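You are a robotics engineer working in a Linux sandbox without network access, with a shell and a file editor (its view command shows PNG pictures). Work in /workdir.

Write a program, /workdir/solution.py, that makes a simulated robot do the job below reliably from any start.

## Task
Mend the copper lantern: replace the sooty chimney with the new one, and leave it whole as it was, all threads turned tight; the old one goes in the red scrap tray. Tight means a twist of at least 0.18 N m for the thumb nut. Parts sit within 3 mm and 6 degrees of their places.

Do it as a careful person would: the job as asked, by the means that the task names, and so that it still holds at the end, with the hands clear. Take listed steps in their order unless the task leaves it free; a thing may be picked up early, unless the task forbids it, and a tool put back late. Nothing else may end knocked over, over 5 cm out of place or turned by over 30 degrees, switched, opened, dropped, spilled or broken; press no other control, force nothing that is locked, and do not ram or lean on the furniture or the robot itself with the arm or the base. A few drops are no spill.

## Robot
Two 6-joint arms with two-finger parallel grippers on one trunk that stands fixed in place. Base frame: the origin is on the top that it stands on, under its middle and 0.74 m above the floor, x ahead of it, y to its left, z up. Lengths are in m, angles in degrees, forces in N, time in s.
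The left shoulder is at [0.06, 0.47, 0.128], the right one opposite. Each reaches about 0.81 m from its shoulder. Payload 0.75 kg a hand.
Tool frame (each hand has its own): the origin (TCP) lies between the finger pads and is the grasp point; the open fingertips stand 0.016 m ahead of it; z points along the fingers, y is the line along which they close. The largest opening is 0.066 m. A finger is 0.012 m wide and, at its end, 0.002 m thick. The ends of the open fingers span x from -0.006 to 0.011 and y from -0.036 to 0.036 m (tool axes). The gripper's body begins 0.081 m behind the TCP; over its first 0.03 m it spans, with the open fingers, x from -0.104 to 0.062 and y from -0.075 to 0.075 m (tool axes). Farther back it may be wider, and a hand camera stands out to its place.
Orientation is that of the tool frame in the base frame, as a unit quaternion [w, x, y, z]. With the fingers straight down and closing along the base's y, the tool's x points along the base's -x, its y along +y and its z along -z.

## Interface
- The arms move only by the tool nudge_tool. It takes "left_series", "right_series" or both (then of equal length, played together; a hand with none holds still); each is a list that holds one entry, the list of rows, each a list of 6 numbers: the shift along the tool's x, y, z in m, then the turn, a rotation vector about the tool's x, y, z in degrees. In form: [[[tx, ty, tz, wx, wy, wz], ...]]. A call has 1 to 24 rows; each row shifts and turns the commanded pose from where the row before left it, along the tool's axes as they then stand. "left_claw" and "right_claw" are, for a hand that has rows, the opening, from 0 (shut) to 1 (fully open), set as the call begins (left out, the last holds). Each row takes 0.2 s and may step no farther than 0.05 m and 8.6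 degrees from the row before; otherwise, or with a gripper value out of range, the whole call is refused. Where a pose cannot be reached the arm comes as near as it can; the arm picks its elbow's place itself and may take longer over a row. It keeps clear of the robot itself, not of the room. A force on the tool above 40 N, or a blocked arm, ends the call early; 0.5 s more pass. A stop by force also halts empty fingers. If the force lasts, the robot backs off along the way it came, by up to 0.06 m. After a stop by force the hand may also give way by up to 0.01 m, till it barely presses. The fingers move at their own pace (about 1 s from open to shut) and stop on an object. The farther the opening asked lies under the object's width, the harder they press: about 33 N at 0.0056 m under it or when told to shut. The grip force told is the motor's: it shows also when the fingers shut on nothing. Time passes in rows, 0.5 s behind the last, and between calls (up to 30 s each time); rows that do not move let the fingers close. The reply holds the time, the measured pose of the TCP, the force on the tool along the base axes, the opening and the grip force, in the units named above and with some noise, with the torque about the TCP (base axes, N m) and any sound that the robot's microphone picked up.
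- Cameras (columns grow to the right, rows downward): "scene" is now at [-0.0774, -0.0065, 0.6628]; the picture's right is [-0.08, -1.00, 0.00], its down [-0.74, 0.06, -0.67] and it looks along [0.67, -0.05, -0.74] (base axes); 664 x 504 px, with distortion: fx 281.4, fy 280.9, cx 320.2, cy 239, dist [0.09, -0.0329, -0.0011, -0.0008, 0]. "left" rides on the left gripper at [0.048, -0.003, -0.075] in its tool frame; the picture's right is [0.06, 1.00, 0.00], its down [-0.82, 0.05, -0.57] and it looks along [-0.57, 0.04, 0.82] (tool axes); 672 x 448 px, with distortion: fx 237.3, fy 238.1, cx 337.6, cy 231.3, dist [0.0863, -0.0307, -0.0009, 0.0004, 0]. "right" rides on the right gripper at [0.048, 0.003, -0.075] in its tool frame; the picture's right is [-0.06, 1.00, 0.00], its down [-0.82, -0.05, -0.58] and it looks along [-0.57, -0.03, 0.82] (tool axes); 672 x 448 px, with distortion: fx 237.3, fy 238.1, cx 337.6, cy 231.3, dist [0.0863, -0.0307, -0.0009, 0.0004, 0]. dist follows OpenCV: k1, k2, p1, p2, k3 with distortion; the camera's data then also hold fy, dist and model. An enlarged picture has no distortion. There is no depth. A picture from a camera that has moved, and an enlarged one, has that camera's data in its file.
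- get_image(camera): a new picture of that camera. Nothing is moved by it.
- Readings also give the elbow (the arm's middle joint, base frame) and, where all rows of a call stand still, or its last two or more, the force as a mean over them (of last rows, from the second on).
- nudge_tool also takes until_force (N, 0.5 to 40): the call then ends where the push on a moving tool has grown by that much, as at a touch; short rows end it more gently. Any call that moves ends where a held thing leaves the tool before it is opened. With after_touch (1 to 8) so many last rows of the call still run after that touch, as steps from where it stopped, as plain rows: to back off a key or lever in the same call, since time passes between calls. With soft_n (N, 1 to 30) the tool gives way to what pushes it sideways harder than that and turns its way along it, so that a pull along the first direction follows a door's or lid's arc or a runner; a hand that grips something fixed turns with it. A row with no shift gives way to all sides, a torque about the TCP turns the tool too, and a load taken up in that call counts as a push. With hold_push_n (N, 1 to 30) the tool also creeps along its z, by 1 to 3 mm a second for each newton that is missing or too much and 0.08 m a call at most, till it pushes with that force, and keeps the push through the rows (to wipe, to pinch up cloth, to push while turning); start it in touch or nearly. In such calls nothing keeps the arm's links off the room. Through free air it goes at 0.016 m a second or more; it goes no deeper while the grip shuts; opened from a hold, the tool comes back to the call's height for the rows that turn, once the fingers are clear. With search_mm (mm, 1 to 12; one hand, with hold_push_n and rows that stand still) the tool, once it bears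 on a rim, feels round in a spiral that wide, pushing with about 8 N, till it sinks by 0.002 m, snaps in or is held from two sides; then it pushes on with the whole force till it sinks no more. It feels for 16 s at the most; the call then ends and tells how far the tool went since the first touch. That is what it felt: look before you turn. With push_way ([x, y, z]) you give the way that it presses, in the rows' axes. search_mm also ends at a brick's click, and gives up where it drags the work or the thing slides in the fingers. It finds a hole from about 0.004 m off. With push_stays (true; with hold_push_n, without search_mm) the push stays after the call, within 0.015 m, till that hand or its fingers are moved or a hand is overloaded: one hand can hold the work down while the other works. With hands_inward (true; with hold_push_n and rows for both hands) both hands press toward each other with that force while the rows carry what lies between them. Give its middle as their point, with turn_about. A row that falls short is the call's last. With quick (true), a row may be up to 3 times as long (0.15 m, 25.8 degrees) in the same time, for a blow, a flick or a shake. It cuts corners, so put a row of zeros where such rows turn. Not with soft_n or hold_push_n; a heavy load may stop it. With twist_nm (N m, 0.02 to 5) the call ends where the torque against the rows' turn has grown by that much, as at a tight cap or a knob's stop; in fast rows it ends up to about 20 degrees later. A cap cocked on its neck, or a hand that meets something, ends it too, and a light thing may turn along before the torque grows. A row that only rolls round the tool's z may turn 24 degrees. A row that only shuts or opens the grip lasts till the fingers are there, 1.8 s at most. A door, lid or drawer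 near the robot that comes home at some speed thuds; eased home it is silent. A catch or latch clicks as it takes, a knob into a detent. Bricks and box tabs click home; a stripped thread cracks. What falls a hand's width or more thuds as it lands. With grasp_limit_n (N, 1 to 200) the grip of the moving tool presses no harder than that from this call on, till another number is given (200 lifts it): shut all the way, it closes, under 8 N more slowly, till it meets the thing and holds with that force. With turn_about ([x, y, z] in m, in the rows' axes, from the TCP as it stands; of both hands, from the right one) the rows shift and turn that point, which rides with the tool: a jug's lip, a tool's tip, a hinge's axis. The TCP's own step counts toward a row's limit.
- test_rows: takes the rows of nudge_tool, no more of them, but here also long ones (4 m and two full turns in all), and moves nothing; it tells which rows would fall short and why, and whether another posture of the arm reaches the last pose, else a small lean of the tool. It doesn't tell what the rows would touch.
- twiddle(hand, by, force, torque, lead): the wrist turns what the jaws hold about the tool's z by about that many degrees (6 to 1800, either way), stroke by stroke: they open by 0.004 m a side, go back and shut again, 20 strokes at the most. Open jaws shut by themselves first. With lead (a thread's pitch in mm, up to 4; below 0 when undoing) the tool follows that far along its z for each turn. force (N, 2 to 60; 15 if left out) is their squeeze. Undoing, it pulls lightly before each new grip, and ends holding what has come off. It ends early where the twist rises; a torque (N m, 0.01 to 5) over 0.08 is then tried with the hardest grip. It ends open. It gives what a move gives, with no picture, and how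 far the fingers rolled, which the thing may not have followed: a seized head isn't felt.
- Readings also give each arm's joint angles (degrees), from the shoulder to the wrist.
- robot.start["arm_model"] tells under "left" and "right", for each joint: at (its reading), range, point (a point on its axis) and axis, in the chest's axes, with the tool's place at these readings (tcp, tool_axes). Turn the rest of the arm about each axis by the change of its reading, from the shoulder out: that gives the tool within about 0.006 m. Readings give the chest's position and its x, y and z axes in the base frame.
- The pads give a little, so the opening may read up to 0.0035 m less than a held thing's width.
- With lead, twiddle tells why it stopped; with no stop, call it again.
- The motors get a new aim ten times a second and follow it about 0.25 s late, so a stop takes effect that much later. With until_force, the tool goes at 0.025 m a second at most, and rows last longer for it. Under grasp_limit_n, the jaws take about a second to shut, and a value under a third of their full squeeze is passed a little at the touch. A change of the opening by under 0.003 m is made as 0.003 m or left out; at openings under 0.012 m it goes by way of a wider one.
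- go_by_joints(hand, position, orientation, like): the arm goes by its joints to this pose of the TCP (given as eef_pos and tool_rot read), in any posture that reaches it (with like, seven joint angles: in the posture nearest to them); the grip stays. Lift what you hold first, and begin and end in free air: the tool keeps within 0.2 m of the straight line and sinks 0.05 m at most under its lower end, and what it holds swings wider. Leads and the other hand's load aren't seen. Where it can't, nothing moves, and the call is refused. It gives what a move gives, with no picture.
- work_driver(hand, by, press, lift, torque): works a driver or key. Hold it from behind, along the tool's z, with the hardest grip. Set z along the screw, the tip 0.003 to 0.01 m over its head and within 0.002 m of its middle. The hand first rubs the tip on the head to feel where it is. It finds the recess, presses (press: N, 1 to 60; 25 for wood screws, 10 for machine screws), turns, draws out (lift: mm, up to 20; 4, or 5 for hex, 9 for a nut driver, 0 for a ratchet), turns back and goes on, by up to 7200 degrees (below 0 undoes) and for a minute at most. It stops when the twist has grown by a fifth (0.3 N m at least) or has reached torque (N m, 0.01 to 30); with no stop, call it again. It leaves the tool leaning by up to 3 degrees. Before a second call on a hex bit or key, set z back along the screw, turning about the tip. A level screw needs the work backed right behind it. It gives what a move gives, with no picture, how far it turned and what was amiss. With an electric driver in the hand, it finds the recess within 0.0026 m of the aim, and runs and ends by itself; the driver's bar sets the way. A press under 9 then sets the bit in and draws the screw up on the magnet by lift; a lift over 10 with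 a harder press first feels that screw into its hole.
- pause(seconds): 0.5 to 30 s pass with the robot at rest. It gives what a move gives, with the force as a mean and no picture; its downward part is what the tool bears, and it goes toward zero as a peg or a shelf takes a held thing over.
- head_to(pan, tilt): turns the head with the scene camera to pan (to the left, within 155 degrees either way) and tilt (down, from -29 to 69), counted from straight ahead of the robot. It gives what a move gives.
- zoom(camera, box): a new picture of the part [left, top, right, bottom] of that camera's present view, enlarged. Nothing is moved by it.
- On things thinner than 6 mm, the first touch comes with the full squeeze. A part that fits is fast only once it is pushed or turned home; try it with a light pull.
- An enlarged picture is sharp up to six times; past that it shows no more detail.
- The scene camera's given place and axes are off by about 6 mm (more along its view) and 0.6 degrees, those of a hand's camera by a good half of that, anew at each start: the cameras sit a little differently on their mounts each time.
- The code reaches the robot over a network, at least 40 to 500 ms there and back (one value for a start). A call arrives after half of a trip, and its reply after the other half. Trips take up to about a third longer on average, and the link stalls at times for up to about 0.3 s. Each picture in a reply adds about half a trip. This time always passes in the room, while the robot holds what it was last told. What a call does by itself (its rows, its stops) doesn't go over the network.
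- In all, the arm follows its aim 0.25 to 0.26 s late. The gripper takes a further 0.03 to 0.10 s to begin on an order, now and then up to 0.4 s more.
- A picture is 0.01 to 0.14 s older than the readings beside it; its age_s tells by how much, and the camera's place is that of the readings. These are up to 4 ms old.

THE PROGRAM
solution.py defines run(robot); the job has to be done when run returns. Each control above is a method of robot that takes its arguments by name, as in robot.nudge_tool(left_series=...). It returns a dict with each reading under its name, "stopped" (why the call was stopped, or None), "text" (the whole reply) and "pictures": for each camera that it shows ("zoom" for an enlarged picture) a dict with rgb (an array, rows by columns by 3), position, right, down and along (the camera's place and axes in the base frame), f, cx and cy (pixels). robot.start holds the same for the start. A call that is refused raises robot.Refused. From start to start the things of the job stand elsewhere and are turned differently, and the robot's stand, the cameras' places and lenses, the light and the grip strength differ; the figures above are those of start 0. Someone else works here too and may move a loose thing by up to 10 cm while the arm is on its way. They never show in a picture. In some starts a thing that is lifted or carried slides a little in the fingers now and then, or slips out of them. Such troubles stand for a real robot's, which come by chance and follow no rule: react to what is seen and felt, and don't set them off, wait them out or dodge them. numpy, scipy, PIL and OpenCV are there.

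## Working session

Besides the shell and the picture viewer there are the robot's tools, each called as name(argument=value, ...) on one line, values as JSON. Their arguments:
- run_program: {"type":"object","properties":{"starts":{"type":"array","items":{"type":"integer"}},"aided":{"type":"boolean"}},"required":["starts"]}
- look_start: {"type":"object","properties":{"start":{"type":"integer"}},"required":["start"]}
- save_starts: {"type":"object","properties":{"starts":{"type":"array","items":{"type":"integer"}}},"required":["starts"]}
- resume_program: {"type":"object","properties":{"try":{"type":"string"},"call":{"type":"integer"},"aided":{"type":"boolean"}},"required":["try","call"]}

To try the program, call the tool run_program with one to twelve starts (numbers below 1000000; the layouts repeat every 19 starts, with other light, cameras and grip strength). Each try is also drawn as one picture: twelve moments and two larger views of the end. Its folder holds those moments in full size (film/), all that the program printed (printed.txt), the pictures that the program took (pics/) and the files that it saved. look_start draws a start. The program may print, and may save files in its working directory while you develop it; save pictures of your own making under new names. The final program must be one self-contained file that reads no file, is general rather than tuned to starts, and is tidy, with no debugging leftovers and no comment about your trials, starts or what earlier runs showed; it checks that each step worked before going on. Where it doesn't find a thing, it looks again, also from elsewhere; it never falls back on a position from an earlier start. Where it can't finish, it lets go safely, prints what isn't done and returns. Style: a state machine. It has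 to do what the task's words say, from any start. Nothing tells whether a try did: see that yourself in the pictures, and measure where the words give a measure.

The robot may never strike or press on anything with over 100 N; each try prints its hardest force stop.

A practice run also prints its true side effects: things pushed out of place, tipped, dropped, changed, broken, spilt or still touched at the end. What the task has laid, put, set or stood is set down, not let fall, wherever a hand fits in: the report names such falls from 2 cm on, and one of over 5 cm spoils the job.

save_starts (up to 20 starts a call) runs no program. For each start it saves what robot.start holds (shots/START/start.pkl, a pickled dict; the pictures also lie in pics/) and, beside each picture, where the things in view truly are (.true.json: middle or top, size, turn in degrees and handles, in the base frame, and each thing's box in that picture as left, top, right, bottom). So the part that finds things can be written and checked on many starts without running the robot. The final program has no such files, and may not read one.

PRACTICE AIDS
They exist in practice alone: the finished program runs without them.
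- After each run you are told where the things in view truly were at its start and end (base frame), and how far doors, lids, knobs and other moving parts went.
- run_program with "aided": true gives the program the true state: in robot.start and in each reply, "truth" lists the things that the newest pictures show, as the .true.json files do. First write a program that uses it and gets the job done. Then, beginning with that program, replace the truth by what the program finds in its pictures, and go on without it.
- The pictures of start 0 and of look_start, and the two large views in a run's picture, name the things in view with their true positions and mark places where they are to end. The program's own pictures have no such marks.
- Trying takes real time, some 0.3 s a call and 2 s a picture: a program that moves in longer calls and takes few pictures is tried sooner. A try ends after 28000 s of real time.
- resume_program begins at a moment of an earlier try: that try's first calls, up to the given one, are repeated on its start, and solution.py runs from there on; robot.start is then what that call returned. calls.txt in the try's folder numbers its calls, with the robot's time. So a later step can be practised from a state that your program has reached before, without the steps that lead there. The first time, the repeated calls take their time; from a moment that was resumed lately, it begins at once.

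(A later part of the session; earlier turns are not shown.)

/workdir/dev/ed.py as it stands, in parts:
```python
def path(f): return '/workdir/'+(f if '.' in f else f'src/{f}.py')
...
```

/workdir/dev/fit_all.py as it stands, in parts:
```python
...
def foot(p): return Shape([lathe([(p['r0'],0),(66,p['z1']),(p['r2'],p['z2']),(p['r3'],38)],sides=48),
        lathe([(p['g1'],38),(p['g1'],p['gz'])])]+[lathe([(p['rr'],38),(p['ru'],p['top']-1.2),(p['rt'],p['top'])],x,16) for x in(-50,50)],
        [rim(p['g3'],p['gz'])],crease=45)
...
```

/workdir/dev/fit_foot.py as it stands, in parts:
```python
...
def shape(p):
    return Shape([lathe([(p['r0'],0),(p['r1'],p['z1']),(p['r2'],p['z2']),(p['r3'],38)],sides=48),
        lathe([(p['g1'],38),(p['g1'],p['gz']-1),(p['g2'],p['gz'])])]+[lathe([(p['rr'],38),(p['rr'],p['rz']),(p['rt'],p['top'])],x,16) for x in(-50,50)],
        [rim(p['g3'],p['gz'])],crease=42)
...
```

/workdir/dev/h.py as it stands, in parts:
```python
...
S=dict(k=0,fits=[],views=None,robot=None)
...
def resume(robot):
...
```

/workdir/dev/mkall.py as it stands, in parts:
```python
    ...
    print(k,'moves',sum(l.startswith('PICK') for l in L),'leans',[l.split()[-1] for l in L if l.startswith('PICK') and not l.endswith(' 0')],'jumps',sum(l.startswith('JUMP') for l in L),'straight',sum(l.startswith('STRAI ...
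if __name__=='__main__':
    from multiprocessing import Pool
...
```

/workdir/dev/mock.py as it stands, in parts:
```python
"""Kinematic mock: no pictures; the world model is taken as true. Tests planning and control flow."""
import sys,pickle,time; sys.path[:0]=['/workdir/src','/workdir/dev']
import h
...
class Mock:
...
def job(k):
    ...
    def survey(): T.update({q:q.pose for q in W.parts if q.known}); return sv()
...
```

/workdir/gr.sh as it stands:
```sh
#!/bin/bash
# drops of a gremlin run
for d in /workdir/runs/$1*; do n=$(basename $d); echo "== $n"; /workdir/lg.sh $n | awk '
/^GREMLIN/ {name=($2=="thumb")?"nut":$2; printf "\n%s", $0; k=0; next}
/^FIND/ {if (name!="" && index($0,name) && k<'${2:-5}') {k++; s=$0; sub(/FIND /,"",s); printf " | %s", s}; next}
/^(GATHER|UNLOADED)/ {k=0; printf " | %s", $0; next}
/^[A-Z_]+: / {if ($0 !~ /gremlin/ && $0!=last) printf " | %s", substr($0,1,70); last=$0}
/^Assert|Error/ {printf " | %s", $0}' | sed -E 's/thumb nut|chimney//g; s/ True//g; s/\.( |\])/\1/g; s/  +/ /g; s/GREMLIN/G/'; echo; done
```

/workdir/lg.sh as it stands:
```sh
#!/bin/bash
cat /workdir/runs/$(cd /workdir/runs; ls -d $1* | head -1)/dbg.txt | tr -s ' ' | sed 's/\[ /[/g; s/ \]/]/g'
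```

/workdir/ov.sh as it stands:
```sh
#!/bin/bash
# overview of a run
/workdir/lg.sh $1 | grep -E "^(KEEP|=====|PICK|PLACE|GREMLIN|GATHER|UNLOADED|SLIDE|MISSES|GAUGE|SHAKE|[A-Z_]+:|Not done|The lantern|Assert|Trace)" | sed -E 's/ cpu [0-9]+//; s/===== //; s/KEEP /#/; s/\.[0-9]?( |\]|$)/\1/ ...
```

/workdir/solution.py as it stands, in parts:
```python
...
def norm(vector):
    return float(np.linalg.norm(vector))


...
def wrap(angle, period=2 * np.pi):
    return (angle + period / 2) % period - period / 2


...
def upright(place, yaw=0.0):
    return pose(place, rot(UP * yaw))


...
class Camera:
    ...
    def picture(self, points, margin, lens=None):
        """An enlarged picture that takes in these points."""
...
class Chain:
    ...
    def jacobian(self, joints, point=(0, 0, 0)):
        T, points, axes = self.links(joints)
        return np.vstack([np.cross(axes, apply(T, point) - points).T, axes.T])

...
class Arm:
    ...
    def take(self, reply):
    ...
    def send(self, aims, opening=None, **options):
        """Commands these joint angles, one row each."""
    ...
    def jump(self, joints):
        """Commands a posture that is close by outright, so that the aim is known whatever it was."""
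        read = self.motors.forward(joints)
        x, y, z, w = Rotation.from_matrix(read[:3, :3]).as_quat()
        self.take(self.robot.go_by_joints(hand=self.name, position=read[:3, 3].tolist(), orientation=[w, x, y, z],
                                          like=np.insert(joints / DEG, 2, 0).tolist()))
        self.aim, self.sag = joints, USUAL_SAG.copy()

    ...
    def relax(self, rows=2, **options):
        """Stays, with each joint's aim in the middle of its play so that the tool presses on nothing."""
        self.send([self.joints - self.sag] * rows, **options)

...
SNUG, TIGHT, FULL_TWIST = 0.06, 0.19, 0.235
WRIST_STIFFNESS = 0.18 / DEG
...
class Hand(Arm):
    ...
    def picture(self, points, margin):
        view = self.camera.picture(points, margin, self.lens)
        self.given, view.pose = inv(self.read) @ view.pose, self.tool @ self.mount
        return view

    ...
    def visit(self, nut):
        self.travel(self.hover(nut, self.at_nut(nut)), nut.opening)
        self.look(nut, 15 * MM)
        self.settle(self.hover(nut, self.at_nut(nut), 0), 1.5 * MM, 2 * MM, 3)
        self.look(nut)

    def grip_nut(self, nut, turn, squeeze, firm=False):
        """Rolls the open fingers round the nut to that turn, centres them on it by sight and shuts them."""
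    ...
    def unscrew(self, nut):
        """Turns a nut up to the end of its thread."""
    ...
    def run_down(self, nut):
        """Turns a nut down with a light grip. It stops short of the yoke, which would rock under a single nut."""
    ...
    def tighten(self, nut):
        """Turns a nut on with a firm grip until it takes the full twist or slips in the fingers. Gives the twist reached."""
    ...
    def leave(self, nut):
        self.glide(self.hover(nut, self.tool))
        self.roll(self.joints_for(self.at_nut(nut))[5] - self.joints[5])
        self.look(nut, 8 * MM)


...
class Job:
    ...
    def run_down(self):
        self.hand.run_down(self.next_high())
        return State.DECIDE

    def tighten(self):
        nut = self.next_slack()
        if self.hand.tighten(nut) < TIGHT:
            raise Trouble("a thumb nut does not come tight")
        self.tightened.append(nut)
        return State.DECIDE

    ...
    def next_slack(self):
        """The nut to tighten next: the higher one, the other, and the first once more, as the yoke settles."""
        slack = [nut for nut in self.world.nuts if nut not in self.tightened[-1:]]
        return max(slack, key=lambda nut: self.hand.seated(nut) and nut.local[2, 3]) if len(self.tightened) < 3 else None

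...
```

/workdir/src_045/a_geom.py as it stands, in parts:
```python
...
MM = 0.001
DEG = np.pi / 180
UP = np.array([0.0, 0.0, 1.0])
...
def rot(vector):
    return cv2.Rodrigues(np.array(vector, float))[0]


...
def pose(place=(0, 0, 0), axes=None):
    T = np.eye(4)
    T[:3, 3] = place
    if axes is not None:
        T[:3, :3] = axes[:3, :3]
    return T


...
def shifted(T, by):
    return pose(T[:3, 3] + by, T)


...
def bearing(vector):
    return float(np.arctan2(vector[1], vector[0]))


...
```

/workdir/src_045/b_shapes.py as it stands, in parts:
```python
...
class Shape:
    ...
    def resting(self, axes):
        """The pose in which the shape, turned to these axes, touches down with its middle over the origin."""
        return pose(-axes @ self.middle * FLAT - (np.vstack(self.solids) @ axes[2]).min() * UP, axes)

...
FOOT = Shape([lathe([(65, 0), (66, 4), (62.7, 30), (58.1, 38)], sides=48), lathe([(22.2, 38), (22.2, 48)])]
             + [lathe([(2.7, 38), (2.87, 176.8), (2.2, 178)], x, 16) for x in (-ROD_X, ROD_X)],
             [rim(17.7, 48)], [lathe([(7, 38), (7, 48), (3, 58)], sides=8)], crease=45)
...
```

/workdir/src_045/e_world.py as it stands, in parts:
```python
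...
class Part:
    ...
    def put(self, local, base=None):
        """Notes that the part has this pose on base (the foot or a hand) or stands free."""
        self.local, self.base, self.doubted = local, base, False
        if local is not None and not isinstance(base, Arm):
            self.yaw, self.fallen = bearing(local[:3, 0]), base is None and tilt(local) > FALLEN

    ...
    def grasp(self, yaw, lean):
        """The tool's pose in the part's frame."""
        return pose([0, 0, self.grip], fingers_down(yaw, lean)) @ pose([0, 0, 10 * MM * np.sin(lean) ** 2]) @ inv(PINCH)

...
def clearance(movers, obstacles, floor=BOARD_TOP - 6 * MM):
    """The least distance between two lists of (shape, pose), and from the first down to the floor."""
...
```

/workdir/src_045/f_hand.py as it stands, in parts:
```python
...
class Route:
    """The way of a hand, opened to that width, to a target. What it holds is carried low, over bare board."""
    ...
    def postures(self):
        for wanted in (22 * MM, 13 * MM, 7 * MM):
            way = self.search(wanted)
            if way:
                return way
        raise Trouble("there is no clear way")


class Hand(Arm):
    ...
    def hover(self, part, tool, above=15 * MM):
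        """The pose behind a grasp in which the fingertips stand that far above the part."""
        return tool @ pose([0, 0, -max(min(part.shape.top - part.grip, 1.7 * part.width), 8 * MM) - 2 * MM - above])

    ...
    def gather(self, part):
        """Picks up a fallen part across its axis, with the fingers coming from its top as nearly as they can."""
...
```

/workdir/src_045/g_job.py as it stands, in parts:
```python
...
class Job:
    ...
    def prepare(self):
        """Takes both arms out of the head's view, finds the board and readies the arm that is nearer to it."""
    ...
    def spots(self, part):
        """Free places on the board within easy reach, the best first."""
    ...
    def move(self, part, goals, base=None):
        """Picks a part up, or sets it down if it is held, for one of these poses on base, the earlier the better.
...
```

```bash
cd /workdir; for r in 037 038; do ./gr.sh $r 2 | cut -c1-330; done | head -120
```

```text
== 037_start10

G [280 -82 331] tilt 13 off foot 15 | head o24 False true [219 -106 184] t0 [-1890 -942 -727] t90 | hand o27 False true [219 -106 184] t0 [-1890 -942 -727] t90 | SURVEY: the is nowhere to be seen | GATHER lean 31 w 0.0378 | STAND_UP: the is not where it was | head o38 False true [219 -106 184] t0 [-1890 -942 -727] t90 | hand o41
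== 037_start11

G [293 -253 313] tilt 59 off foot 185 | head o25 [311 -268 18] t0 true [219 -106 184] t0 [311 -269 18] t0 | hand o29 [310 -265 18] t0 true [219 -106 184] t0 [311 -269 18] t0
G sooty [350 -214 320] tilt 53 off foot 173 | head o68 sooty [314 -233 26] t90 true [315 -234 25] t90 | hand o77 sooty [311 -230 26] t90 true [315 -234 25] t90 | GATHER sooty lean 30 w 0.0313 | UNLOADED sooty [104 -244 15] tilt 9 | head o84 sooty [104 -246 46] t0 true [104 -246 46] t180 | hand o93 sooty [101 -245 46] t0 true [10
G new [499 73 169] tilt 51 off foot 283 | head o98 new [461 7 30] t90 true [463 6 29] t90 | hand o108 new [460 8 30] t90 true [463 6 29] t90 | GATHER new lean 11 w 0.0307 | UNLOADED new [280 -216 15] tilt 31 | STAND_UP: a pose is out of reach | head o114 new [308 -179 26] t90 true [309 -180 25] t90 | hand o124 new [307 -178 26] 
G sooty [364 -115 215] tilt 4 off foot 119 | head o201 sooty [336 -160 26] t90 true [338 -161 25] t90 | hand o209 sooty [337 -159 26] t90 true [338 -161 25] t90 | GATHER sooty lean 0 w 0.0299 | STAND_UP: the hand cannot get at the fallen sooty | head o213 sooty [337 -159 26] t90 true [338 -161 25] t90 | hand o222 sooty [338 -160
G sooty [308 -108 190] tilt 4 off foot 66 | head o252 sooty [339 -130 26] t90 true [341 -132 25] t90 | hand o259 sooty False true [341 -132 25] t90 | GATHER sooty lean 4 w 0.0313 | UNLOADED sooty [295 -200 13] tilt 19 | head o264 sooty [332 -197 26] t90 true [333 -199 25] t90 | hand o273 sooty False true [333 -199 25] t90 | GATH
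G cowl [57 -191 164] tilt 0 off foot 231 | head o319 cowl [57 -191 30] t0 true [57 -191 30] t0 | hand o326 cowl [59 -192 30] t0 true [57 -191 30] t0
G yoke [164 -57 243] tilt 57 off foot 91 | head o338 yoke [109 85 18] t0 true [111 85 17] t0 | SURVEY: there is no room for the hand | head o347 yoke [109 84 18] t0 true [111 85 17] t0
G [316 -197 57] tilt 11 off foot 142 | head o365 [101 -166 18] t0 true [102 -166 18] t0 [323 -162 18] t180 | head o366 [318 -160 18] t0 true [102 -166 18] t0 [323 -162 18] t180
G [197 -152 239] tilt 0 off foot 101 | head o376 [219 -172 18] t0 true [222 -175 18] t180 [323 -162 18] t180 | head o377 [320 -160 20] t38 true [222 -175 18] t180 [323 -162 18] t180 | GATHER lean 35 w 0.0249 | UNLOADED [113 -168 27] tilt 103 | head o388 [320 -160 20] t38 true [115 -173 23] t90 [323 -162 18] t180 | head o389 [115
== 037_start12

G [264 -67 257] tilt 5 off foot 13 | head o32 [201 -1 18] t180 true [216 -118 184] t0 [191 -3 17] t180 | hand o36 [202 -2 18] t180 true [216 -118 184] t0 [191 -3 17] t180
G [124 -163 29] tilt 0 off foot 163 | head o56 [123 -160 18] t0 true [112 -164 17] t0 [191 -3 18] t180 | head o57 [202 -1 18] t180 true [112 -164 17] t0 [191 -3 18] t180 | GATHER lean 35 w 0.0249 | UNLOADED [317 -240 23] tilt 90 | head o68 [123 -160 18] t0 true [112 -164 18] t0 [308 -235 23] t90 | head o69 [316 -231 23] t90 true
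G cowl [296 -115 180] tilt 1 off foot 50 | head o96 cowl False true [5 -726 -716] t110 | hand o102 cowl False true [5 -726 -716] t110 | SURVEY: the cowl is nowhere to be seen | GATHER cowl lean 0 w 0.0299 | STAND_UP: the hand cannot get at the fallen cowl | head o128 cowl False true [5 -726 -716] t110 | hand o133 cowl False true
== 037_start13

G [215 -141 226] tilt 1 off foot 84 | head o42 [215 -144 18] t0 true [204 -138 18] t0 [114 -164 18] t0 | head o43 [124 -170 18] t0 true [204 -138 18] t0 [114 -164 18] t0
G cowl [93 -194 118] tilt 1 off foot 207 | head o59 cowl [91 -186 30] t170 true [83 -188 34] t12 | hand o66 cowl False true [83 -188 34] t12 | GATHER cowl lean 35 w 0.066 | STAND_UP: the cowl is not where it was | head o72 cowl [93 -189 30] t170 true [83 -188 34] t12 | hand o79 cowl False true [83 -188 34] t12 | GATHER cowl lean
== 037_start15

G [329 -15 269] tilt 44 off foot 93 | head o24 False true [219 -106 184] t0 [1286 -1982 -727] t90 | hand o27 False true [219 -106 184] t0 [1286 -1982 -727] t90 | SURVEY: the is nowhere to be seen
== 037_start17

G [196 -137 277] tilt 1 off foot 82 | head o25 [195 -138 18] t0 true [219 -106 184] t0 [199 -135 18] t0 | hand o29 [194 -138 18] t0 true [219 -106 184] t0 [199 -135 18] t0
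G [177 -130 144] tilt 15 off foot 95 | head o48 [118 -141 18] t0 true [122 -138 18] t0 [199 -135 18] t0 | head o49 [195 -137 18] t0 true [122 -138 18] t0 [199 -135 18] t0
G new [96 -216 89] tilt 12 off foot 210 | head o82 new [84 -164 26] t90 true [88 -162 25] t90 | hand o92 new [85 -164 26] t90 true [88 -162 25] t90 | GATHER new lean 21 w 0.0314 | UNLOADED new [98 -182 16] tilt 19 | head o98 new [98 -181 46] t0 true [101 -180 46] t0 | hand o108 new [98 -183 46] t0 true [101 -180 46] t0
G sooty [371 -23 368] tilt 51 off foot 131 | head o119 sooty [363 -67 26] t90 true [367 -66 25] t90 | hand o126 sooty False true [367 -66 25] t90 | GATHER sooty lean 5 w 0.0314 | UNLOADED sooty [97 -211 82] tilt 155 | head o131 sooty [87 -198 26] t90 true [90 -196 25] t90 | hand o139 sooty False true [90 -196 25] t90 | GATHER so
G [60 -150 95] tilt 1 off foot 206 | head o183 [59 -148 18] t0 true [63 -146 18] t0 [199 -135 18] t0 | head o184 [195 -136 18] t0 true [63 -146 18] t0 [199 -135 18] t0 | def stop(): raise AssertionError('enough') | AssertionError: enough
== 037_start18

G [308 7 341] tilt 55 off foot 97 | head o23 False true [219 -106 184] t0 [352 -74 18] t180 | hand o27 [349 -80 18] t0 true [219 -106 184] t0 [352 -74 18] t180
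G [107 -206 82] tilt 0 off foot 200 | head o47 [105 -202 18] t0 true [108 -206 18] t0 [352 -74 18] t180 | head o47 False true [108 -206 18] t0 [352 -74 18] t180 | SET_ASIDE: stopped in row 9 (right hand): the held thing left the tool | SCRAP: the sooty does not come off
G new [327 40 128] tilt 9 off foot 134 | head o100 new [355 83 26] t90 true [359 86 25] t90 | hand o110 new [360 85 26] t90 true [359 86 25] t90 | GATHER new lean 25 w 0.03 | UNLOADED new [107 -300 83] tilt 157 | head o116 new [116 -319 26] t90 true [119 -324 25] t90 | hand o126 new [116 -322 26] t90 true [119 -324 25] t90 | GAT
G cowl [86 -171 218] tilt 0 off foot 195 | head o166 cowl [84 -164 30] t170 true [89 -170 34] t10 | hand o173 cowl False true [89 -170 34] t10 | GATHER cowl lean 35 w 0.0659 | STAND_UP: the cowl is not where it was | head o179 cowl [84 -162 30] t170 true [89 -170 34] t10 | hand o186 cowl False true [89 -170 34] t10 | GATHER cowl
== 037_start20

G [129 -299 118] tilt 28 off foot 263 | head o42 [115 -172 18] t0 true [111 -337 18] t180 [107 -166 18] t0 | head o43 [118 -344 18] t0 true [111 -337 18] t180 [107 -166 18] t0
G globe [352 -167 91] tilt 0 off foot 130 | head o64 globe [357 -169 55] t0 true [347 -165 55] t0 | hand o72 globe [357 -174 55] t0 true [347 -165 55] t0
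G sooty [305 -119 161] tilt 0 off foot 62 | head o80 sooty [344 -119 46] t0 true [335 -116 46] t0 | hand o89 sooty [346 -123 46] t0 true [335 -116 46] t0
G new [345 25 112] tilt 13 off foot 130 | head o95 new [326 -2 26] t90 true [311 4 42] t58 | hand o105 new [315 0 26] t90 true [311 4 42] t58 | GATHER new lean 0 w 0.03 | STAND_UP: the hand cannot get at the fallen new | head o109 new [326 -2 26] t90 true [311 4 42] t58 | hand o118 new [317 1 26] t90 true [311 4 42] t58 | GATHER
G new [142 -161 67] tilt 15 off foot 148 | head o225 new [156 -109 26] t90 true [150 -105 25] t90 | hand o235 new [159 -109 26] t90 true [150 -105 25] t90 | GATHER new lean 36 w 0.0307 | UNLOADED new [124 -88 10] tilt 3 | head o241 new [126 -89 46] t0 true [119 -86 46] t180 | hand o251 new [128 -90 46] t0 true [119 -86 46] t180
G new [464 -99 184] tilt 50 off foot 203 | head o257 new [480 -101 26] t90 true [472 -98 25] t90 | hand o267 new [478 -102 26] t90 true [472 -98 25] t90 | GATHER new lean 7 w 0.0314 | UNLOADED new [168 -229 14] tilt 15 | head o273 new [165 -234 46] t0 true [159 -228 46] t180 | hand o283 new [167 -232 46] t0 true [159 -228 46] t1
G sooty [555 -1 349] tilt 67 off foot 302 | head o294 sooty False true [-4541 -4426 -60724] t64 | hand o301 sooty False true [-4541 -4426 -60724] t64
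G globe [393 89 257] tilt 65 off foot 209 | head o307 globe False true [207 128 29] t90 | hand o315 globe False true [207 128 29] t90 | SURVEY: the globe is nowhere to be seen
== 037_start3

G [151 -169 224] tilt 7 off foot 147 | head o25 [254 -231 18] t0 true [219 -106 184] t0 [246 -231 18] t0 | hand o29 [251 -227 18] t0 true [219 -106 184] t0 [246 -231 18] t0
G [76 -157 165] tilt 0 off foot 208 | head o48 [73 -157 18] t0 true [67 -159 18] t0 [246 -231 18] t0 | head o49 [254 -230 18] t0 true [67 -159 18] t0 [246 -231 18] t0
G sooty [94 -233 224] tilt 7 off foot 234 | head o75 sooty [29 -327 16] t90 true [24 -327 15] t90 | hand o83 sooty False true [24 -327 15] t90 | GATHER sooty lean 3 w 0.0429 | STAND_UP: the arm fell short of a pose | head o88 sooty [29 -326 16] t90 true [24 -327 15] t90 | hand o95 sooty False true [24 -327 15] t90 | GATHER sooty
== 037_start6

G [339 -126 331] tilt 27 off foot 108 | head o24 False true [219 -106 184] t0 [1236 -629 -732] t0 | hand o27 False true [219 -106 184] t0 [1236 -629 -732] t0 | GATHER lean 0 w 0.0301 | STAND_UP: the hand cannot get at the fallen | head o31 False true [219 -106 184] t0 [1236 -629 -732] t0 | hand o33 False true [219 -106 184] t0 [
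== 037_start7

G [397 -117 325] tilt 41 off foot 148 | head o25 [437 -121 18] t0 true [219 -106 184] t0 [430 -110 18] t0 | hand o29 [428 -120 18] t0 true [219 -106 184] t0 [430 -110 18] t0
G [298 -11 309] tilt 67 off foot 78 | head o49 [348 8 18] t0 true [342 15 18] t0 [430 -110 18] t0 | head o50 [437 -120 18] t0 true [342 15 18] t0 [430 -110 18] t0
G yoke [321 -177 293] tilt 29 off foot 117 | head o62 yoke [339 -197 28] t0 true [334 -186 27] t0 | hand o68 yoke [332 -195 28] t0 true [334 -186 27] t0
G globe [368 -84 260] tilt 61 off foot 113 | head o81 globe False true [-5199 -3770 -60720] t64 | hand o88 globe False true [-5199 -3770 -60720] t64 | SURVEY: the globe is nowhere to be seen
== 037_start8

G [143 -60 124] tilt 0 off foot 137 | head o33 [142 -62 18] t0 true [240 -128 184] t0 [125 -51 17] t0 | hand o37 [142 -61 18] t0 true [240 -128 184] t0 [125 -51 17] t0
G yoke [244 -272 120] tilt 0 off foot 180 | head o63 yoke [252 -271 17] t105 true [229 -257 27] t0 | hand o69 yoke [241 -267 28] t0 true [229 -257 27] t0
G globe [160 -149 127] tilt 10 off foot 130 | head o83 globe [201 -130 38] t90 true [173 -112 58] t56 | SURVEY: the new is nowhere to be seen | head o96 globe [196 -126 38] t90 true [173 -112 58] t56
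== 038_start13

G [159 -197 149] tilt 0 off foot 163 | head o42 [160 -202 18] t0 true [150 -195 18] t0 [336 -228 18] t0 | head o43 [349 -235 18] t0 true [150 -195 18] t0 [336 -228 18] t0
G cowl [397 -134 99] tilt 0 off foot 145 | head o61 cowl [401 -133 30] t0 true [389 -128 30] t0 | hand o68 cowl [398 -136 30] t0 true [389 -128 30] t0
G sooty [131 -54 136] tilt 0 off foot 134 | head o80 sooty [129 -55 46] t0 true [120 -49 46] t0 | hand o89 sooty [132 -54 46] t0 true [120 -49 46] t0
G new [230 75 69] tilt 0 off foot 156 | head o94 new [171 98 23] t90 true [166 104 15] t90 | hand o104 new [179 98 18] t90 true [166 104 15] t90 | GATHER new lean 35 w 0.0312 | UNLOADED new [161 -271 83] tilt 177 | head o110 new [169 -273 46] t0 true [160 -265 46] t180 | hand o120 new [168 -272 46] t0 true [160 -265 46] t180
G cowl [298 -103 168] tilt 0 off foot 43 | head o141 cowl False true [196 -714 -716] t110 | hand o147 cowl False true [196 -714 -716] t110 | SURVEY: the cowl is nowhere to be seen
== 038_start24

G cowl [107 -192 91] tilt 0 off foot 191 | head o82 cowl [99 -270 32] t180 true [93 -261 30] t180 | hand o89 cowl [96 -265 30] t179 true [93 -261 30] t180 | GATHER cowl lean 35 w 0.058 | UNLOADED cowl [38 -211 38] tilt 78 | head o96 cowl [-49 -152 25] t110 true [-55 -142 24] t110 | hand o103 cowl [-49 -143 22] t110 true [-55 -14
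== 038_start25

G yoke [219 -259 42] tilt 0 off foot 184 | head o47 yoke [217 -262 28] t0 true [221 -255 27] t0 | hand o53 yoke [218 -260 28] t0 true [221 -255 27] t0
G sooty [282 -87 100] tilt 0 off foot 38 | head o70 sooty [339 -178 36] t90 true [346 -176 25] t90 | hand o78 sooty False true [346 -176 25] t90 | GATHER sooty lean 36 w 0.0314 | UNLOADED sooty [294 -262 83] tilt 179 | head o85 sooty [295 -269 46] t0 true [298 -263 46] t180 | hand o94 sooty [294 -267 46] t0 true [298 -263 46] t1
G new [149 -105 132] tilt 0 off foot 104 | head o103 new [147 -104 46] t0 true [154 -100 46] t0 | hand o113 new [150 -105 46] t0 true [154 -100 46] t0
G new [149 -102 30] tilt 0 off foot 103 | head o118 new [148 -101 46] t0 true [154 -98 46] t0 | hand o128 new [150 -102 46] t0 true [154 -98 46] t0
G new [146 -101 31] tilt 1 off foot 105 | head o133 new [143 -101 46] t0 true [150 -97 46] t0 | hand o143 new [146 -100 46] t0 true [150 -97 46] t0
G sooty [457 -268 25] tilt 1 off foot 285 | head o153 sooty False true [82 -341 -725] t90 | hand o160 sooty False true [82 -341 -725] t90
G cowl [275 -97 171] tilt 0 off foot 36 | head o171 cowl [344 -98 33] t130 true [256 -72 157] t9 | PUT_ON: the yoke does not go onto the rods
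G yoke [278 -146 200] tilt 0 off foot 77 | head o210 yoke [387 -94 28] t0 true [388 -91 27] t0 | hand o216 yoke [385 -94 23] t8 true [388 -91 27] t0 | GATHER yoke lean 2 w 0.0271 | STAND_UP: the fingers missed the yoke | head o222 yoke [387 -94 28] t0 true [389 -91 27] t0 | hand o228 yoke [387 -94 23] t7 true [389 -91 27] t0 | G
== 038_start27
 | DRAW_NEAR: there is no room for the hand
G globe [323 -129 130] tilt 2 off foot 56 | head o73 globe [365 -197 34] t90 true [346 -187 39] t90 | hand o82 globe [364 -200 50] t79 true [346 -187 39] t90 | GATHER globe lean 30 w 0.0659 | STAND_UP: the globe is not where it was | head o90 globe [366 -197 34] t90 true [346 -187 39] t90 | hand o99 globe [384 -201 60] t57 true 
G [323 -225 154] tilt 0 off foot 139 | head o159 [131 -165 18] t0 true [113 -155 18] t0 [306 -213 17] t0 | head o160 [323 -222 18] t0 true [113 -155 18] t0 [306 -213 17] t0 | def stop(): raise AssertionError('enough') | AssertionError: enough
== 038_start28

G [389 -99 131] tilt 1 off foot 142 | head o24 False true [220 -107 184] t0 [389 -101 18] t0 | hand o28 [392 86 24] t79 true [220 -107 184] t0 [389 -101 18] t0 | GATHER lean 0 w 0.03 | STAND_UP: the hand cannot get at the fallen | head o31 False true [220 -107 184] t0 [389 -101 18] t0 | hand o34 [393 82 23] t84 true [220 -107 18
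G [234 -137 205] tilt 1 off foot 70 | head o76 [213 -295 21] t89 true [211 -297 23] t90 [389 -101 18] t0 | head o77 False true [211 -297 23] t90 [389 -101 18] t0 | GATHER lean 37 w 0.0244 | UNLOADED [329 -221 12] tilt 13 | head o91 [327 -219 18] t0 true [329 -222 18] t0 [389 -101 18] t0 | head o92 False true [329 -222 18] t0 [38
== 038_start29

G cowl [265 -81 147] tilt 0 off foot 5 | head o52 cowl [355 -96 33] t136 true [254 -73 152] t0
G sooty [169 -68 141] tilt 1 off foot 97 | head o75 sooty [166 -74 46] t0 true [158 -67 46] t0 | hand o84 sooty [168 -72 46] t0 true [158 -67 46] t0
G new [378 -144 79] tilt 5 off foot 132 | head o89 new [382 -190 38] t90 true [380 -187 25] t90 | hand o99 new [386 -194 28] t92 true [380 -187 25] t90 | GATHER new lean 36 w 0.0311 | UNLOADED new [307 -270 14] tilt 4 | head o105 new [310 -273 46] t0 true [299 -265 46] t0 | hand o115 new [306 -270 46] t0 true [299 -265 46] t0
G new [304 -272 70] tilt 0 off foot 200 | head o120 new [308 -274 46] t0 true [298 -265 46] t0 | hand o130 new [303 -271 46] t0 true [298 -265 46] t0
G sooty [143 -75 88] tilt 1 off foot 121 | head o141 sooty [169 -110 35] t89 true [164 -106 25] t90 | hand o148 sooty False true [164 -106 25] t90 | GATHER sooty lean 35 w 0.0302 | UNLOADED sooty [140 -247 12] tilt 4 | head o153 sooty [130 -254 46] t0 true [123 -246 46] t180 | hand o161 sooty [130 -252 46] t0 true [123 -246 46] 
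G sooty [130 -252 29] tilt 1 off foot 221 | head o166 sooty [130 -256 46] t0 true [123 -248 46] t180 | hand o174 sooty [132 -253 46] t0 true [123 -248 46] t180 | def stop(): raise AssertionError('enough') | AssertionError: enough
== 038_start35

G [163 -151 140] tilt 0 off foot 125 | head o42 [331 -231 18] t0 true [159 -151 18] t0 [327 -230 18] t0 | head o43 [161 -154 18] t0 true [159 -151 18] t0 [327 -230 18] t0 | TAKE_OFF: the cowl does not come off
G cowl [384 -150 102] tilt 0 off foot 149 | head o72 cowl [381 -154 30] t0 true [381 -153 30] t0 | hand o79 cowl [376 -149 30] t0 true [381 -153 30] t0
G new [299 -222 99] tilt 0 off foot 155 | head o99 new [303 -222 46] t0 true [300 -219 46] t0 | hand o109 new [300 -218 46] t0 true [300 -219 46] t0
G cowl [324 -145 192] tilt 0 off foot 100 | head o130 cowl False true [767 955 -720] t0 | hand o136 cowl False true [767 955 -720] t0 | SURVEY: the cowl is nowhere to be seen
== 038_start39
 | TAKE_OFF: stopped in row 2 (right hand): the held thing left the tool; | SET_ASIDE: the cowl does not touch down where it should
G sooty [180 -216 90] tilt 1 off foot 163 | head o89 sooty [181 -220 46] t0 true [173 -214 46] t0 | hand o98 sooty [187 -222 46] t0 true [173 -214 46] t0
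G new [168 -50 143] tilt 0 off foot 96 | head o107 new [117 31 27] t90 true [116 34 15] t90 | hand o117 new [126 30 18] t90 true [116 34 15] t90 | GATHER new lean 35 w 0.0311 | UNLOADED new [100 -224 14] tilt 4 | head o123 new [98 -228 46] t0 true [92 -221 46] t180 | hand o133 new [102 -224 46] t0 true [92 -221 46] t180
G new [99 -225 21] tilt 1 off foot 220 | head o138 new [98 -226 46] t0 true [93 -219 46] t180 | hand o148 new [103 -223 46] t0 true [93 -219 46] t180
G sooty [203 -208 41] tilt 0 off foot 145 | head o159 sooty [204 -208 46] t0 true [196 -203 46] t0 | hand o167 sooty [203 -207 46] t0 true [196 -203 46] t0
G yoke [245 -234 74] tilt 1 off foot 161 | head o190 yoke [247 -239 28] t0 true [239 -232 27] t0 | hand o196 yoke [246 -235 28] t0 true [239 -232 27] t0 | def stop(): raise AssertionError('enough') | AssertionError: enough
== 038_start42

G yoke [244 -247 78] tilt 0 off foot 170 | head o54 yoke [238 -245 28] t0 true [252 -251 27] t0 | hand o60 yoke [242 -251 28] t0 true [252 -251 27] t0
```

```bash
cd /workdir; cat > dev/mk_near.py <<'E'
"""Parts that rest against the foot: can the hand get at them?"""
import sys; sys.path[:0]=['/workdir/dev']
from mock import *
import io,os
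CASES=[('new',0),('new',90),('new',58),('globe',0),('globe',90),('globe',56),('cowl',0),('cowl',110),('cowl',170),('cowl',45),('yoke',0),('yoke',105),('yoke',51),('nut',0),('nut',38),('nut',90),('nut',180)]
def one(a):
    name,slope=a; os.makedirs(f'/tmp/n{name}{slope}',exist_ok=True); os.chdir(f'/tmp/n{name}{slope}')
    rng=np.random.default_rng(slope); so=sys.stdout; out=''; t0=time.time()
    h.S['robot']=Mock(); h.S['views']=None
    for side in range(0,360,30):
        sys.stdout=io.StringIO(); J=job(10); W=J.world; H=J.hand; J.prepare(); J.survey()
        p=W.nuts[0] if name=='nut' else getattr(W,name)
        for q in W.parts[W.parts.index(p):] if p is not W.new else W.parts[4:]:
            if q is not p and not (name=='nut'): q.put(None)
        if name=='new': W.old.put(None)
        F=W.foot.pose[:3,3]; d=bearing(H.chain.shoulder-F)+side*DEG; e=rot(UP*d)[:,0]
        lean=slope in(58,56,45,51)
        yaw=(d+np.pi*(name!='cowl') if p.round else d+90*DEG)+rng.normal()*.25 if lean else rng.uniform(-np.pi,np.pi)
        if not p.round and not lean: yaw=d+np.pi/2*rng.choice([-1,1])+rng.normal()*.4
        R=p.shape.resting(rot(UP*yaw)@rot(np.eye(3)[int(p.round)]*slope*DEG))
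        for r in np.arange(60,160,1.)*MM:
            T=shifted(R,F+r*e)
            if clearance([(p.shape,T)],[(FOOT,W.foot.pose)],-1)>rng.uniform(0,3)*MM: break
        p.put(T); res='.'
        def done(*a): raise AssertionError
        H.pick_up=lambda part,grasp:(Route(H,H.hover(part,grasp()),part.opening).postures(),done())
        try:
            if not p.fallen:
                if not J.move(p,J.spots(p)[:3]): res='g'; p.fallen=True; H.gather(p)
            else: H.gather(p)
        except Trouble as x: res='X' if 'get at' in str(x) else 'R'
        except AssertionError: pass
        out+=res
    sys.stdout=so; print(f'{name:6}{slope:4} {out} {time.time()-t0:.0f}s',flush=True)
if __name__=='__main__':
    from multiprocessing import Pool
    cv2.setNumThreads(1); Pool(2).map(one,[c for c in CASES if len(sys.argv)<2 or c[0] in sys.argv[1:]],1)
E
timeout 560 python dev/mk_near.py
```

```text
new     90 ....X..X.X.. 17s
new      0 ............ 22s
new     58 ............ 21s
globe    0 ............ 18s
globe   90 ......X..... 18s
globe   56 ............ 17s
cowl   110 .....X.X.... 21s
cowl     0 ............ 27s
cowl   170 ............ 17s
cowl    45 ............ 19s
yoke     0 ggggg.XggXXg 20s
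yoke   105 .....XX..X.. 18s
yoke    51 .....XX...X. 20s
nut     38 X..XXXX.XXXX 31s
nut      0 g....XXg.... 66s
nut     90 X.XXX.X.X.XX 24s
nut    180 ......X..... 30s
```

```bash
cd /workdir; cat tw.sh pk.sh; ./pk.sh 044; ls -d runs/044_* | tr '\n' ' '; ./tw.sh 044_start175 | cut -c1-400 | tail -12
```

```text
#!/bin/bash
/workdir/lg.sh $1 | grep -E "twist 6 " | awk '{printf "%s ", $3*1000}'; /workdir/lg.sh $1 | sed -n '/^TIGHTEN/,$p' | grep -E "twist|look th|TIGHTEN|left the|shut" | awk '{ if ($1=="twist") printf "%s%s ", ($2==8?"*":""),$3*1000; else if ($0 ~ /shut/) printf "\n "; else print "\n" $0 }' | grep -vE '^$|====='
#!/bin/bash
for d in /workdir/runs/$1*; do n=$(basename $d); echo "$n $(/workdir/lg.sh $n | awk '/^TIGHTEN -?[0-9]/{if(s)printf "%s/%d ",m,c; s=1;m=0;c=0} $1=="twist"&&s{c++; if($3>m)m=$3} END{printf "%s/%d",m,c}') free $(/workdir/lg.sh $n | awk '$1=="twist"&&$2==6{print $3}' | sort -n | awk '{a[NR]=$1}END{print a[int(NR/2)]}')"; done
044_start152 0.372/31 0.368/17 0.419/2 free 0.127
044_start153 0.369/40 0.355/7 0.376/2 free 0.106
044_start154 0.407/31 0.387/9 0.339/5 free 0.14
044_start155 0.314/32 0.33/13 0.376/2 free 0.103
044_start156 0.353/29 0.313/15 0.387/6 free 0.061
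044_start157 0.384/32 0.368/10 0.309/4 free 0.113
044_start158 0.338/34 0.316/9 0.368/2 free 0.064
044_start160 0.401/32 0.425/20 0.492/4 free 0.152
044_start164 0.302/33 0.334/11 0.398/7 free 0.084
044_start171 0.392/29 0.425/15 0.374/3 free 0.124
044_start175 0.317/36 0.339/9 0.259/5 0.293/6 free 0.089
runs/044_start152 runs/044_start153 runs/044_start154 runs/044_start155 runs/044_start156 runs/044_start157 runs/044_start158 runs/044_start160 runs/044_start164 runs/044_start171 runs/044_start175  look thumb nut [278.6 -38.8 176.5] 84.9 dq [-0.3 0.4 2.1 1.3 -1.5] local [0. 0. -0.5] 0.0
TIGHTEN -50
 look thumb nut [207.7 -109.9 176.5] -58.5 dq [-0.3 0.4 2.2 1.4 -1.5] local [0. 0. -0.5] 0.0
 look thumb nut [207.9 -109.5 176.4] -58.8 dq [-0.3 0.4 2.2 1.3 -1.5] local [0. 0. -0.6] 0.0
 259 230 257 208 176 
 look thumb nut [206.8 -111. 176.4] -87.7 dq [-0.3 0.5 2.3 1.7 -1.5] local [0. 0. -0.6] 0.0
TIGHTEN: a thumb nut does not come tight
TIGHTEN -50
 look thumb nut [207.5 -109.8 176.5] -89.3 dq [-0.3 0.4 2.2 1.4 -1.5] local [0. 0. -0.5] 0.0
 look thumb nut [208. -109.2 176.2] -89.7 dq [-0.3 0.5 2.1 1.3 -1.5] local [0. 0. -0.8] 0.0
 293 289 273 251 220 164 
 look thumb nut [207. -111. 176.4] -120.6 dq [-0.3 0.4 2.2 1.7 -1.5] local [0. 0. -0.6] 0.0
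```

```bash
cd /workdir; for s in 156 160 175; do ./ov.sh 044_start$s | tail -4 | cut -c1-150; done; cat > hyst.py <<'E'
import sys; sys.path[:0]=['/workdir/dev']
from h import *
def run(robot):
    robot,J=resume(robot); A=J.hand; W=J.world; free=np.median(A.free_twists); out=open('hy.txt','w',buffering=1)
    def P(*a): print(*a,file=out)
    P('free',free)
    def step(d):
        A.send([A.aim+np.eye(6)[5]*d*DEG]*3)
        return (A.aim[5]-q0)/DEG,(A.joints[5]-q0)/DEG,A.torque[2]
    def yaw():
        A.picture(nut.points,12*MM); t=robot.last['truth']; t=t['things'] if isinstance(t,dict) else t
        return [x['yaw'] for x in t if x['name'] in('thumb nut','brass yoke')]
    try:
      for nut in W.nuts[:1]:
        A.visit(nut); P('yaw',yaw()); A.grip_nut(nut,30*DEG,60,firm=True); q0=A.joints[5]
        s=np.sign(A.chain.jacobian(A.joints)[5,5])*-1
        for top in (0.10,0.17):
            for way,lim in ((1,free+top),(-1,free+0.02)):
                L=[]
                for k in range(25):
                    L.append(step(0.4*way*s))
                    if way*s*WRIST_STIFFNESS*(A.aim[5]-A.joints[5])>lim: break
                P('way',way,' '.join(f'{a:.1f}/{j:.2f}/{t:.2f}' for a,j,t in L)); 
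            P('yaw',yaw())
        A.relax(); A.relax(opening=nut.opening); A.grip_nut(nut,30*DEG,60,firm=True); q0=A.joints[5]
        for tw in (0.18,):
            a0=A.aim.copy()
            try: A.send([a0+np.eye(6)[5]*s*0.4*DEG*(k+1) for k in range(24)],twist_nm=tw)
            except Trouble as e: P('stop',e)
            P('twist_nm',tw,(A.joints[5]-q0)/DEG,A.torque,[l for l in A.reply['text'].split('\n') if not l.startswith(('left_','right_','chest','head'))],yaw())
        A.jump(A.joints-A.sag); A.relax(opening=nut.opening); A.grip_nut(nut,30*DEG,60,firm=True); q0=A.joints[5]
        r=robot.twiddle(hand=A.name,by=40,force=60,torque=0.18,lead=1); P('twiddle',[l for l in r['text'].split('\n') if not l.startswith(('left_','right_','chest','head'))]); A.take(r); P('yaw',yaw())
    except Exception: P(traceback.format_exc()[-1500:])
E
cp hyst.py solution.py
```

```text
#1034;TIGHTEN 1407
#1068;TIGHTEN 1440
#1091;PUT_BACK 1463;SLIDE [245 -74 10] to [314 3 10];survey 1498
#1121;CHECK 1519;survey 1519;The lantern is mended;
#963;TIGHTEN 1405
#983;PUT_BACK 1428;SLIDE [284 -93 10] to [310 -48 10];survey 1461
#1015;PUT_BACK 1483;SLIDE [329 -65 10] to [310 -48 10];survey 1511
#1040;CHECK 1531;survey 1531;The lantern is mended;
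#1062;TIGHTEN 1751;TIGHTEN: a nut does not come tight;recover 1780;survey 1786
#1097;TIGHTEN 1805
#1121;PUT_BACK 1835;SLIDE [242 -76 10] to [315 4 10];survey 1875
#1151;CHECK 1898;survey 1898;The lantern is mended;
```

resume_program(try="044_start156", call=1091, aided=true)

```text
start 156: the program ran to its end; ended at 1610 s after 86 calls; force stops 0; side effects: ln fount was pushed out of place; picture: runs/049_start156/film.png
truly, at the start (base frame, m): new chimney middle [0.4, 0.071, 0.046], turned 49.0 degrees; ribbed amber globe middle [0.325, 0.0, 0.093], turned 45.0 degrees; copper cowl middle [0.325, 0.0, 0.152], turned 45.0 degrees; brass yoke middle [0.325, 0.0, 0.189], turned 45.0 degrees; thumb nut middle [0.29, -0.035, 0.184], turned 45.0 degrees; thumb nut middle [0.361, 0.035, 0.184], turned 45.0 degrees; sooty chimney middle [0.325, 0.0, 0.084], turned 45.0 degrees; scrap top [0.552, 0.085, 0.014], turned 45.0 degrees; lantern foot middle [0.325, 0.0, 0.1], turned 45.0 degrees; grey work board middle [0.354, -0.028, 0.005], turned 45.0 degrees; red scrap tray middle [0.552, 0.085, 0.023], turned 45.0 degrees
truly, at the end (base frame, m): new chimney middle [0.255, -0.075, 0.084], turned 102.0 degrees; ribbed amber globe middle [0.256, -0.074, 0.093], turned 43.0 degrees; copper cowl middle [0.256, -0.074, 0.152], turned 42.0 degrees; brass yoke middle [0.255, -0.076, 0.189], turned 42.0 degrees; thumb nut middle [0.292, -0.042, 0.184], turned 155.0 degrees; thumb nut middle [0.218, -0.108, 0.184], turned -114.0 degrees; sooty chimney middle [0.545, 0.061, 0.05], turned 11.0 degrees; scrap top [0.551, 0.084, 0.014], turned 45.0 degrees; lantern foot middle [0.255, -0.075, 0.1], turned 42.0 degrees; grey work board middle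 [0.353, -0.028, 0.005], turned 45.0 degrees; lantern leaflet middle [0.29, 0.583, 0.133], turned 113.0 degrees; red scrap tray middle [0.551, 0.084, 0.022], turned 45.0 degrees
resumed 044_start156/1091 0.14
```

```bash
cd /workdir; d=$(ls -d runs/* | tail -1); echo $d; cat $d/hy.txt
```

```text
runs/049_start156
free 0.06235222172158678
yaw [42.0, 155.0, -111.0]
way 1 0.4/0.00/0.11 0.8/0.30/0.32 1.2/0.60/0.28 1.6/1.00/0.29 2.0/1.40/0.26 2.4/1.70/0.27 2.8/2.10/0.23 3.2/2.50/0.24 3.6/2.90/0.25 4.0/3.30/0.26 4.4/3.70/0.24 4.8/4.00/0.22 5.2/4.40/0.27 5.6/4.90/0.24 6.0/5.30/0.21 6.4/5.70/0.23 6.8/6.10/0.25 7.2/6.60/0.22 7.6/7.10/0.20 8.0/7.60/0.18 8.4/8.10/0.23 8.8/8.20/0.16 9.2/8.60/0.18 9.6/9.20/0.17 10.0/9.50/0.17
way -1 9.6/9.60/0.01 9.2/9.60/0.07 8.8/9.50/-0.16
yaw [42.0, 155.0, -113.0]
way 1 9.2/9.50/-0.15 9.6/9.50/0.04 10.0/9.60/0.13 10.4/10.10/0.15 10.8/10.20/0.10 11.2/10.90/0.09 11.6/11.30/0.11 12.0/11.40/0.07 12.4/12.00/0.14 12.8/12.60/0.15 13.2/12.70/0.15 13.6/13.30/0.13 14.0/13.80/0.21 14.4/13.90/0.17 14.8/14.00/0.25 15.2/14.50/0.21 15.6/14.90/0.27 16.0/15.30/0.27 16.4/15.80/0.25 16.8/16.10/0.29 17.2/16.20/0.26 17.6/17.00/0.32 18.0/17.40/0.32 18.4/17.60/0.30 18.8/17.90/0.34
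way -1 18.4/18.00/0.22 18.0/18.00/0.07 17.6/18.00/0.04 17.2/18.00/-0.13
yaw [42.0, 155.0, -114.0]
stop stopped in row 4 (right hand): the torque grew by the amount asked; the commanded pose is now the measured one
twist_nm 0.18 0.199999102754539 [ 0.07 -0.01 -0.01] ['time: 1549.0', "right joints allow a turn about the tool's z of: [200.0, -140.0]", 'stopped in row 4 (right hand): the torque grew by the amount asked; the commanded pose is now the measured one'] [42.0, 155.0, -114.0]
twiddle ['time: 1609.9', 'fingers rolled: 0.0', 'strokes: 2', 'stopped: the twist at the wrist rose to the torque asked for']
yaw [42.0, 155.0, -114.0]
```

```bash
cd /workdir; cat > twchk.py <<'E'
import sys; sys.path[:0]=['/workdir/dev']
from h import *
def run(robot):
    robot,J=resume(robot); out=open('hy.txt','w',buffering=1); W=J.world
    def P(*a): print(*a,file=out)
    def yaw(nut):
        A.picture(nut.points,12*MM); t=robot.last['truth']; t=t['things'] if isinstance(t,dict) else t
        return min((norm(np.subtract(x['centre'],nut.pose[:3,3])),x['yaw']) for x in t if x['name']=='thumb nut')[1]
    def ladder(nut,levels):
        A.visit(nut); L=[]
        for tq in levels:
            A.grip_nut(nut,30*DEG,60,firm=True); y=yaw(nut); t0=A.reply['time']
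            r=robot.twiddle(hand=A.name,by=30,force=60,torque=tq,lead=1); A.take(r)
            T=[l for l in r['text'].split('\n') if l.startswith(('stopped','fingers rolled','strokes'))]
            A.jump(A.joints-A.sag); A.relax(opening=nut.opening)
            d=wrap(y-yaw(nut),360); nut.put(nut.local@upright([0,0,0],-d*DEG),nut.base)
            L.append(f"{tq}: turned {d:.0f} ({'; '.join(T).replace('stopped: the twist at the wrist rose to the torque asked for','rose').replace('fingers rolled: ','r').replace('strokes: ','s')}, {r['time']-t0:.0f}s)")
        P('  ',' | '.join(L)); A.leave(nut)
    try:
        J.prepare(); J.survey(); A=J.hand
        P('initial'); ladder(W.nuts[0],(0.14,0.18))
        for nut in W.nuts: A.unscrew(nut)
        for nut in W.nuts: A.run_down(nut)
        L=[]
        while J.next_slack():
            nut=J.next_slack(); t=A.tighten(nut); L.append(round(t,3))
            if t>=TIGHT or len(L)>5: J.tightened.append(nut)
        P('mine',L,'free',round(np.median(A.free_twists),3))
        for nut in J.tightened[1:]: ladder(nut,(0.18,0.22,0.27))
    except Exception: P(traceback.format_exc()[-1500:])
E
cp twchk.py solution.py
```

```text
(no output)
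```

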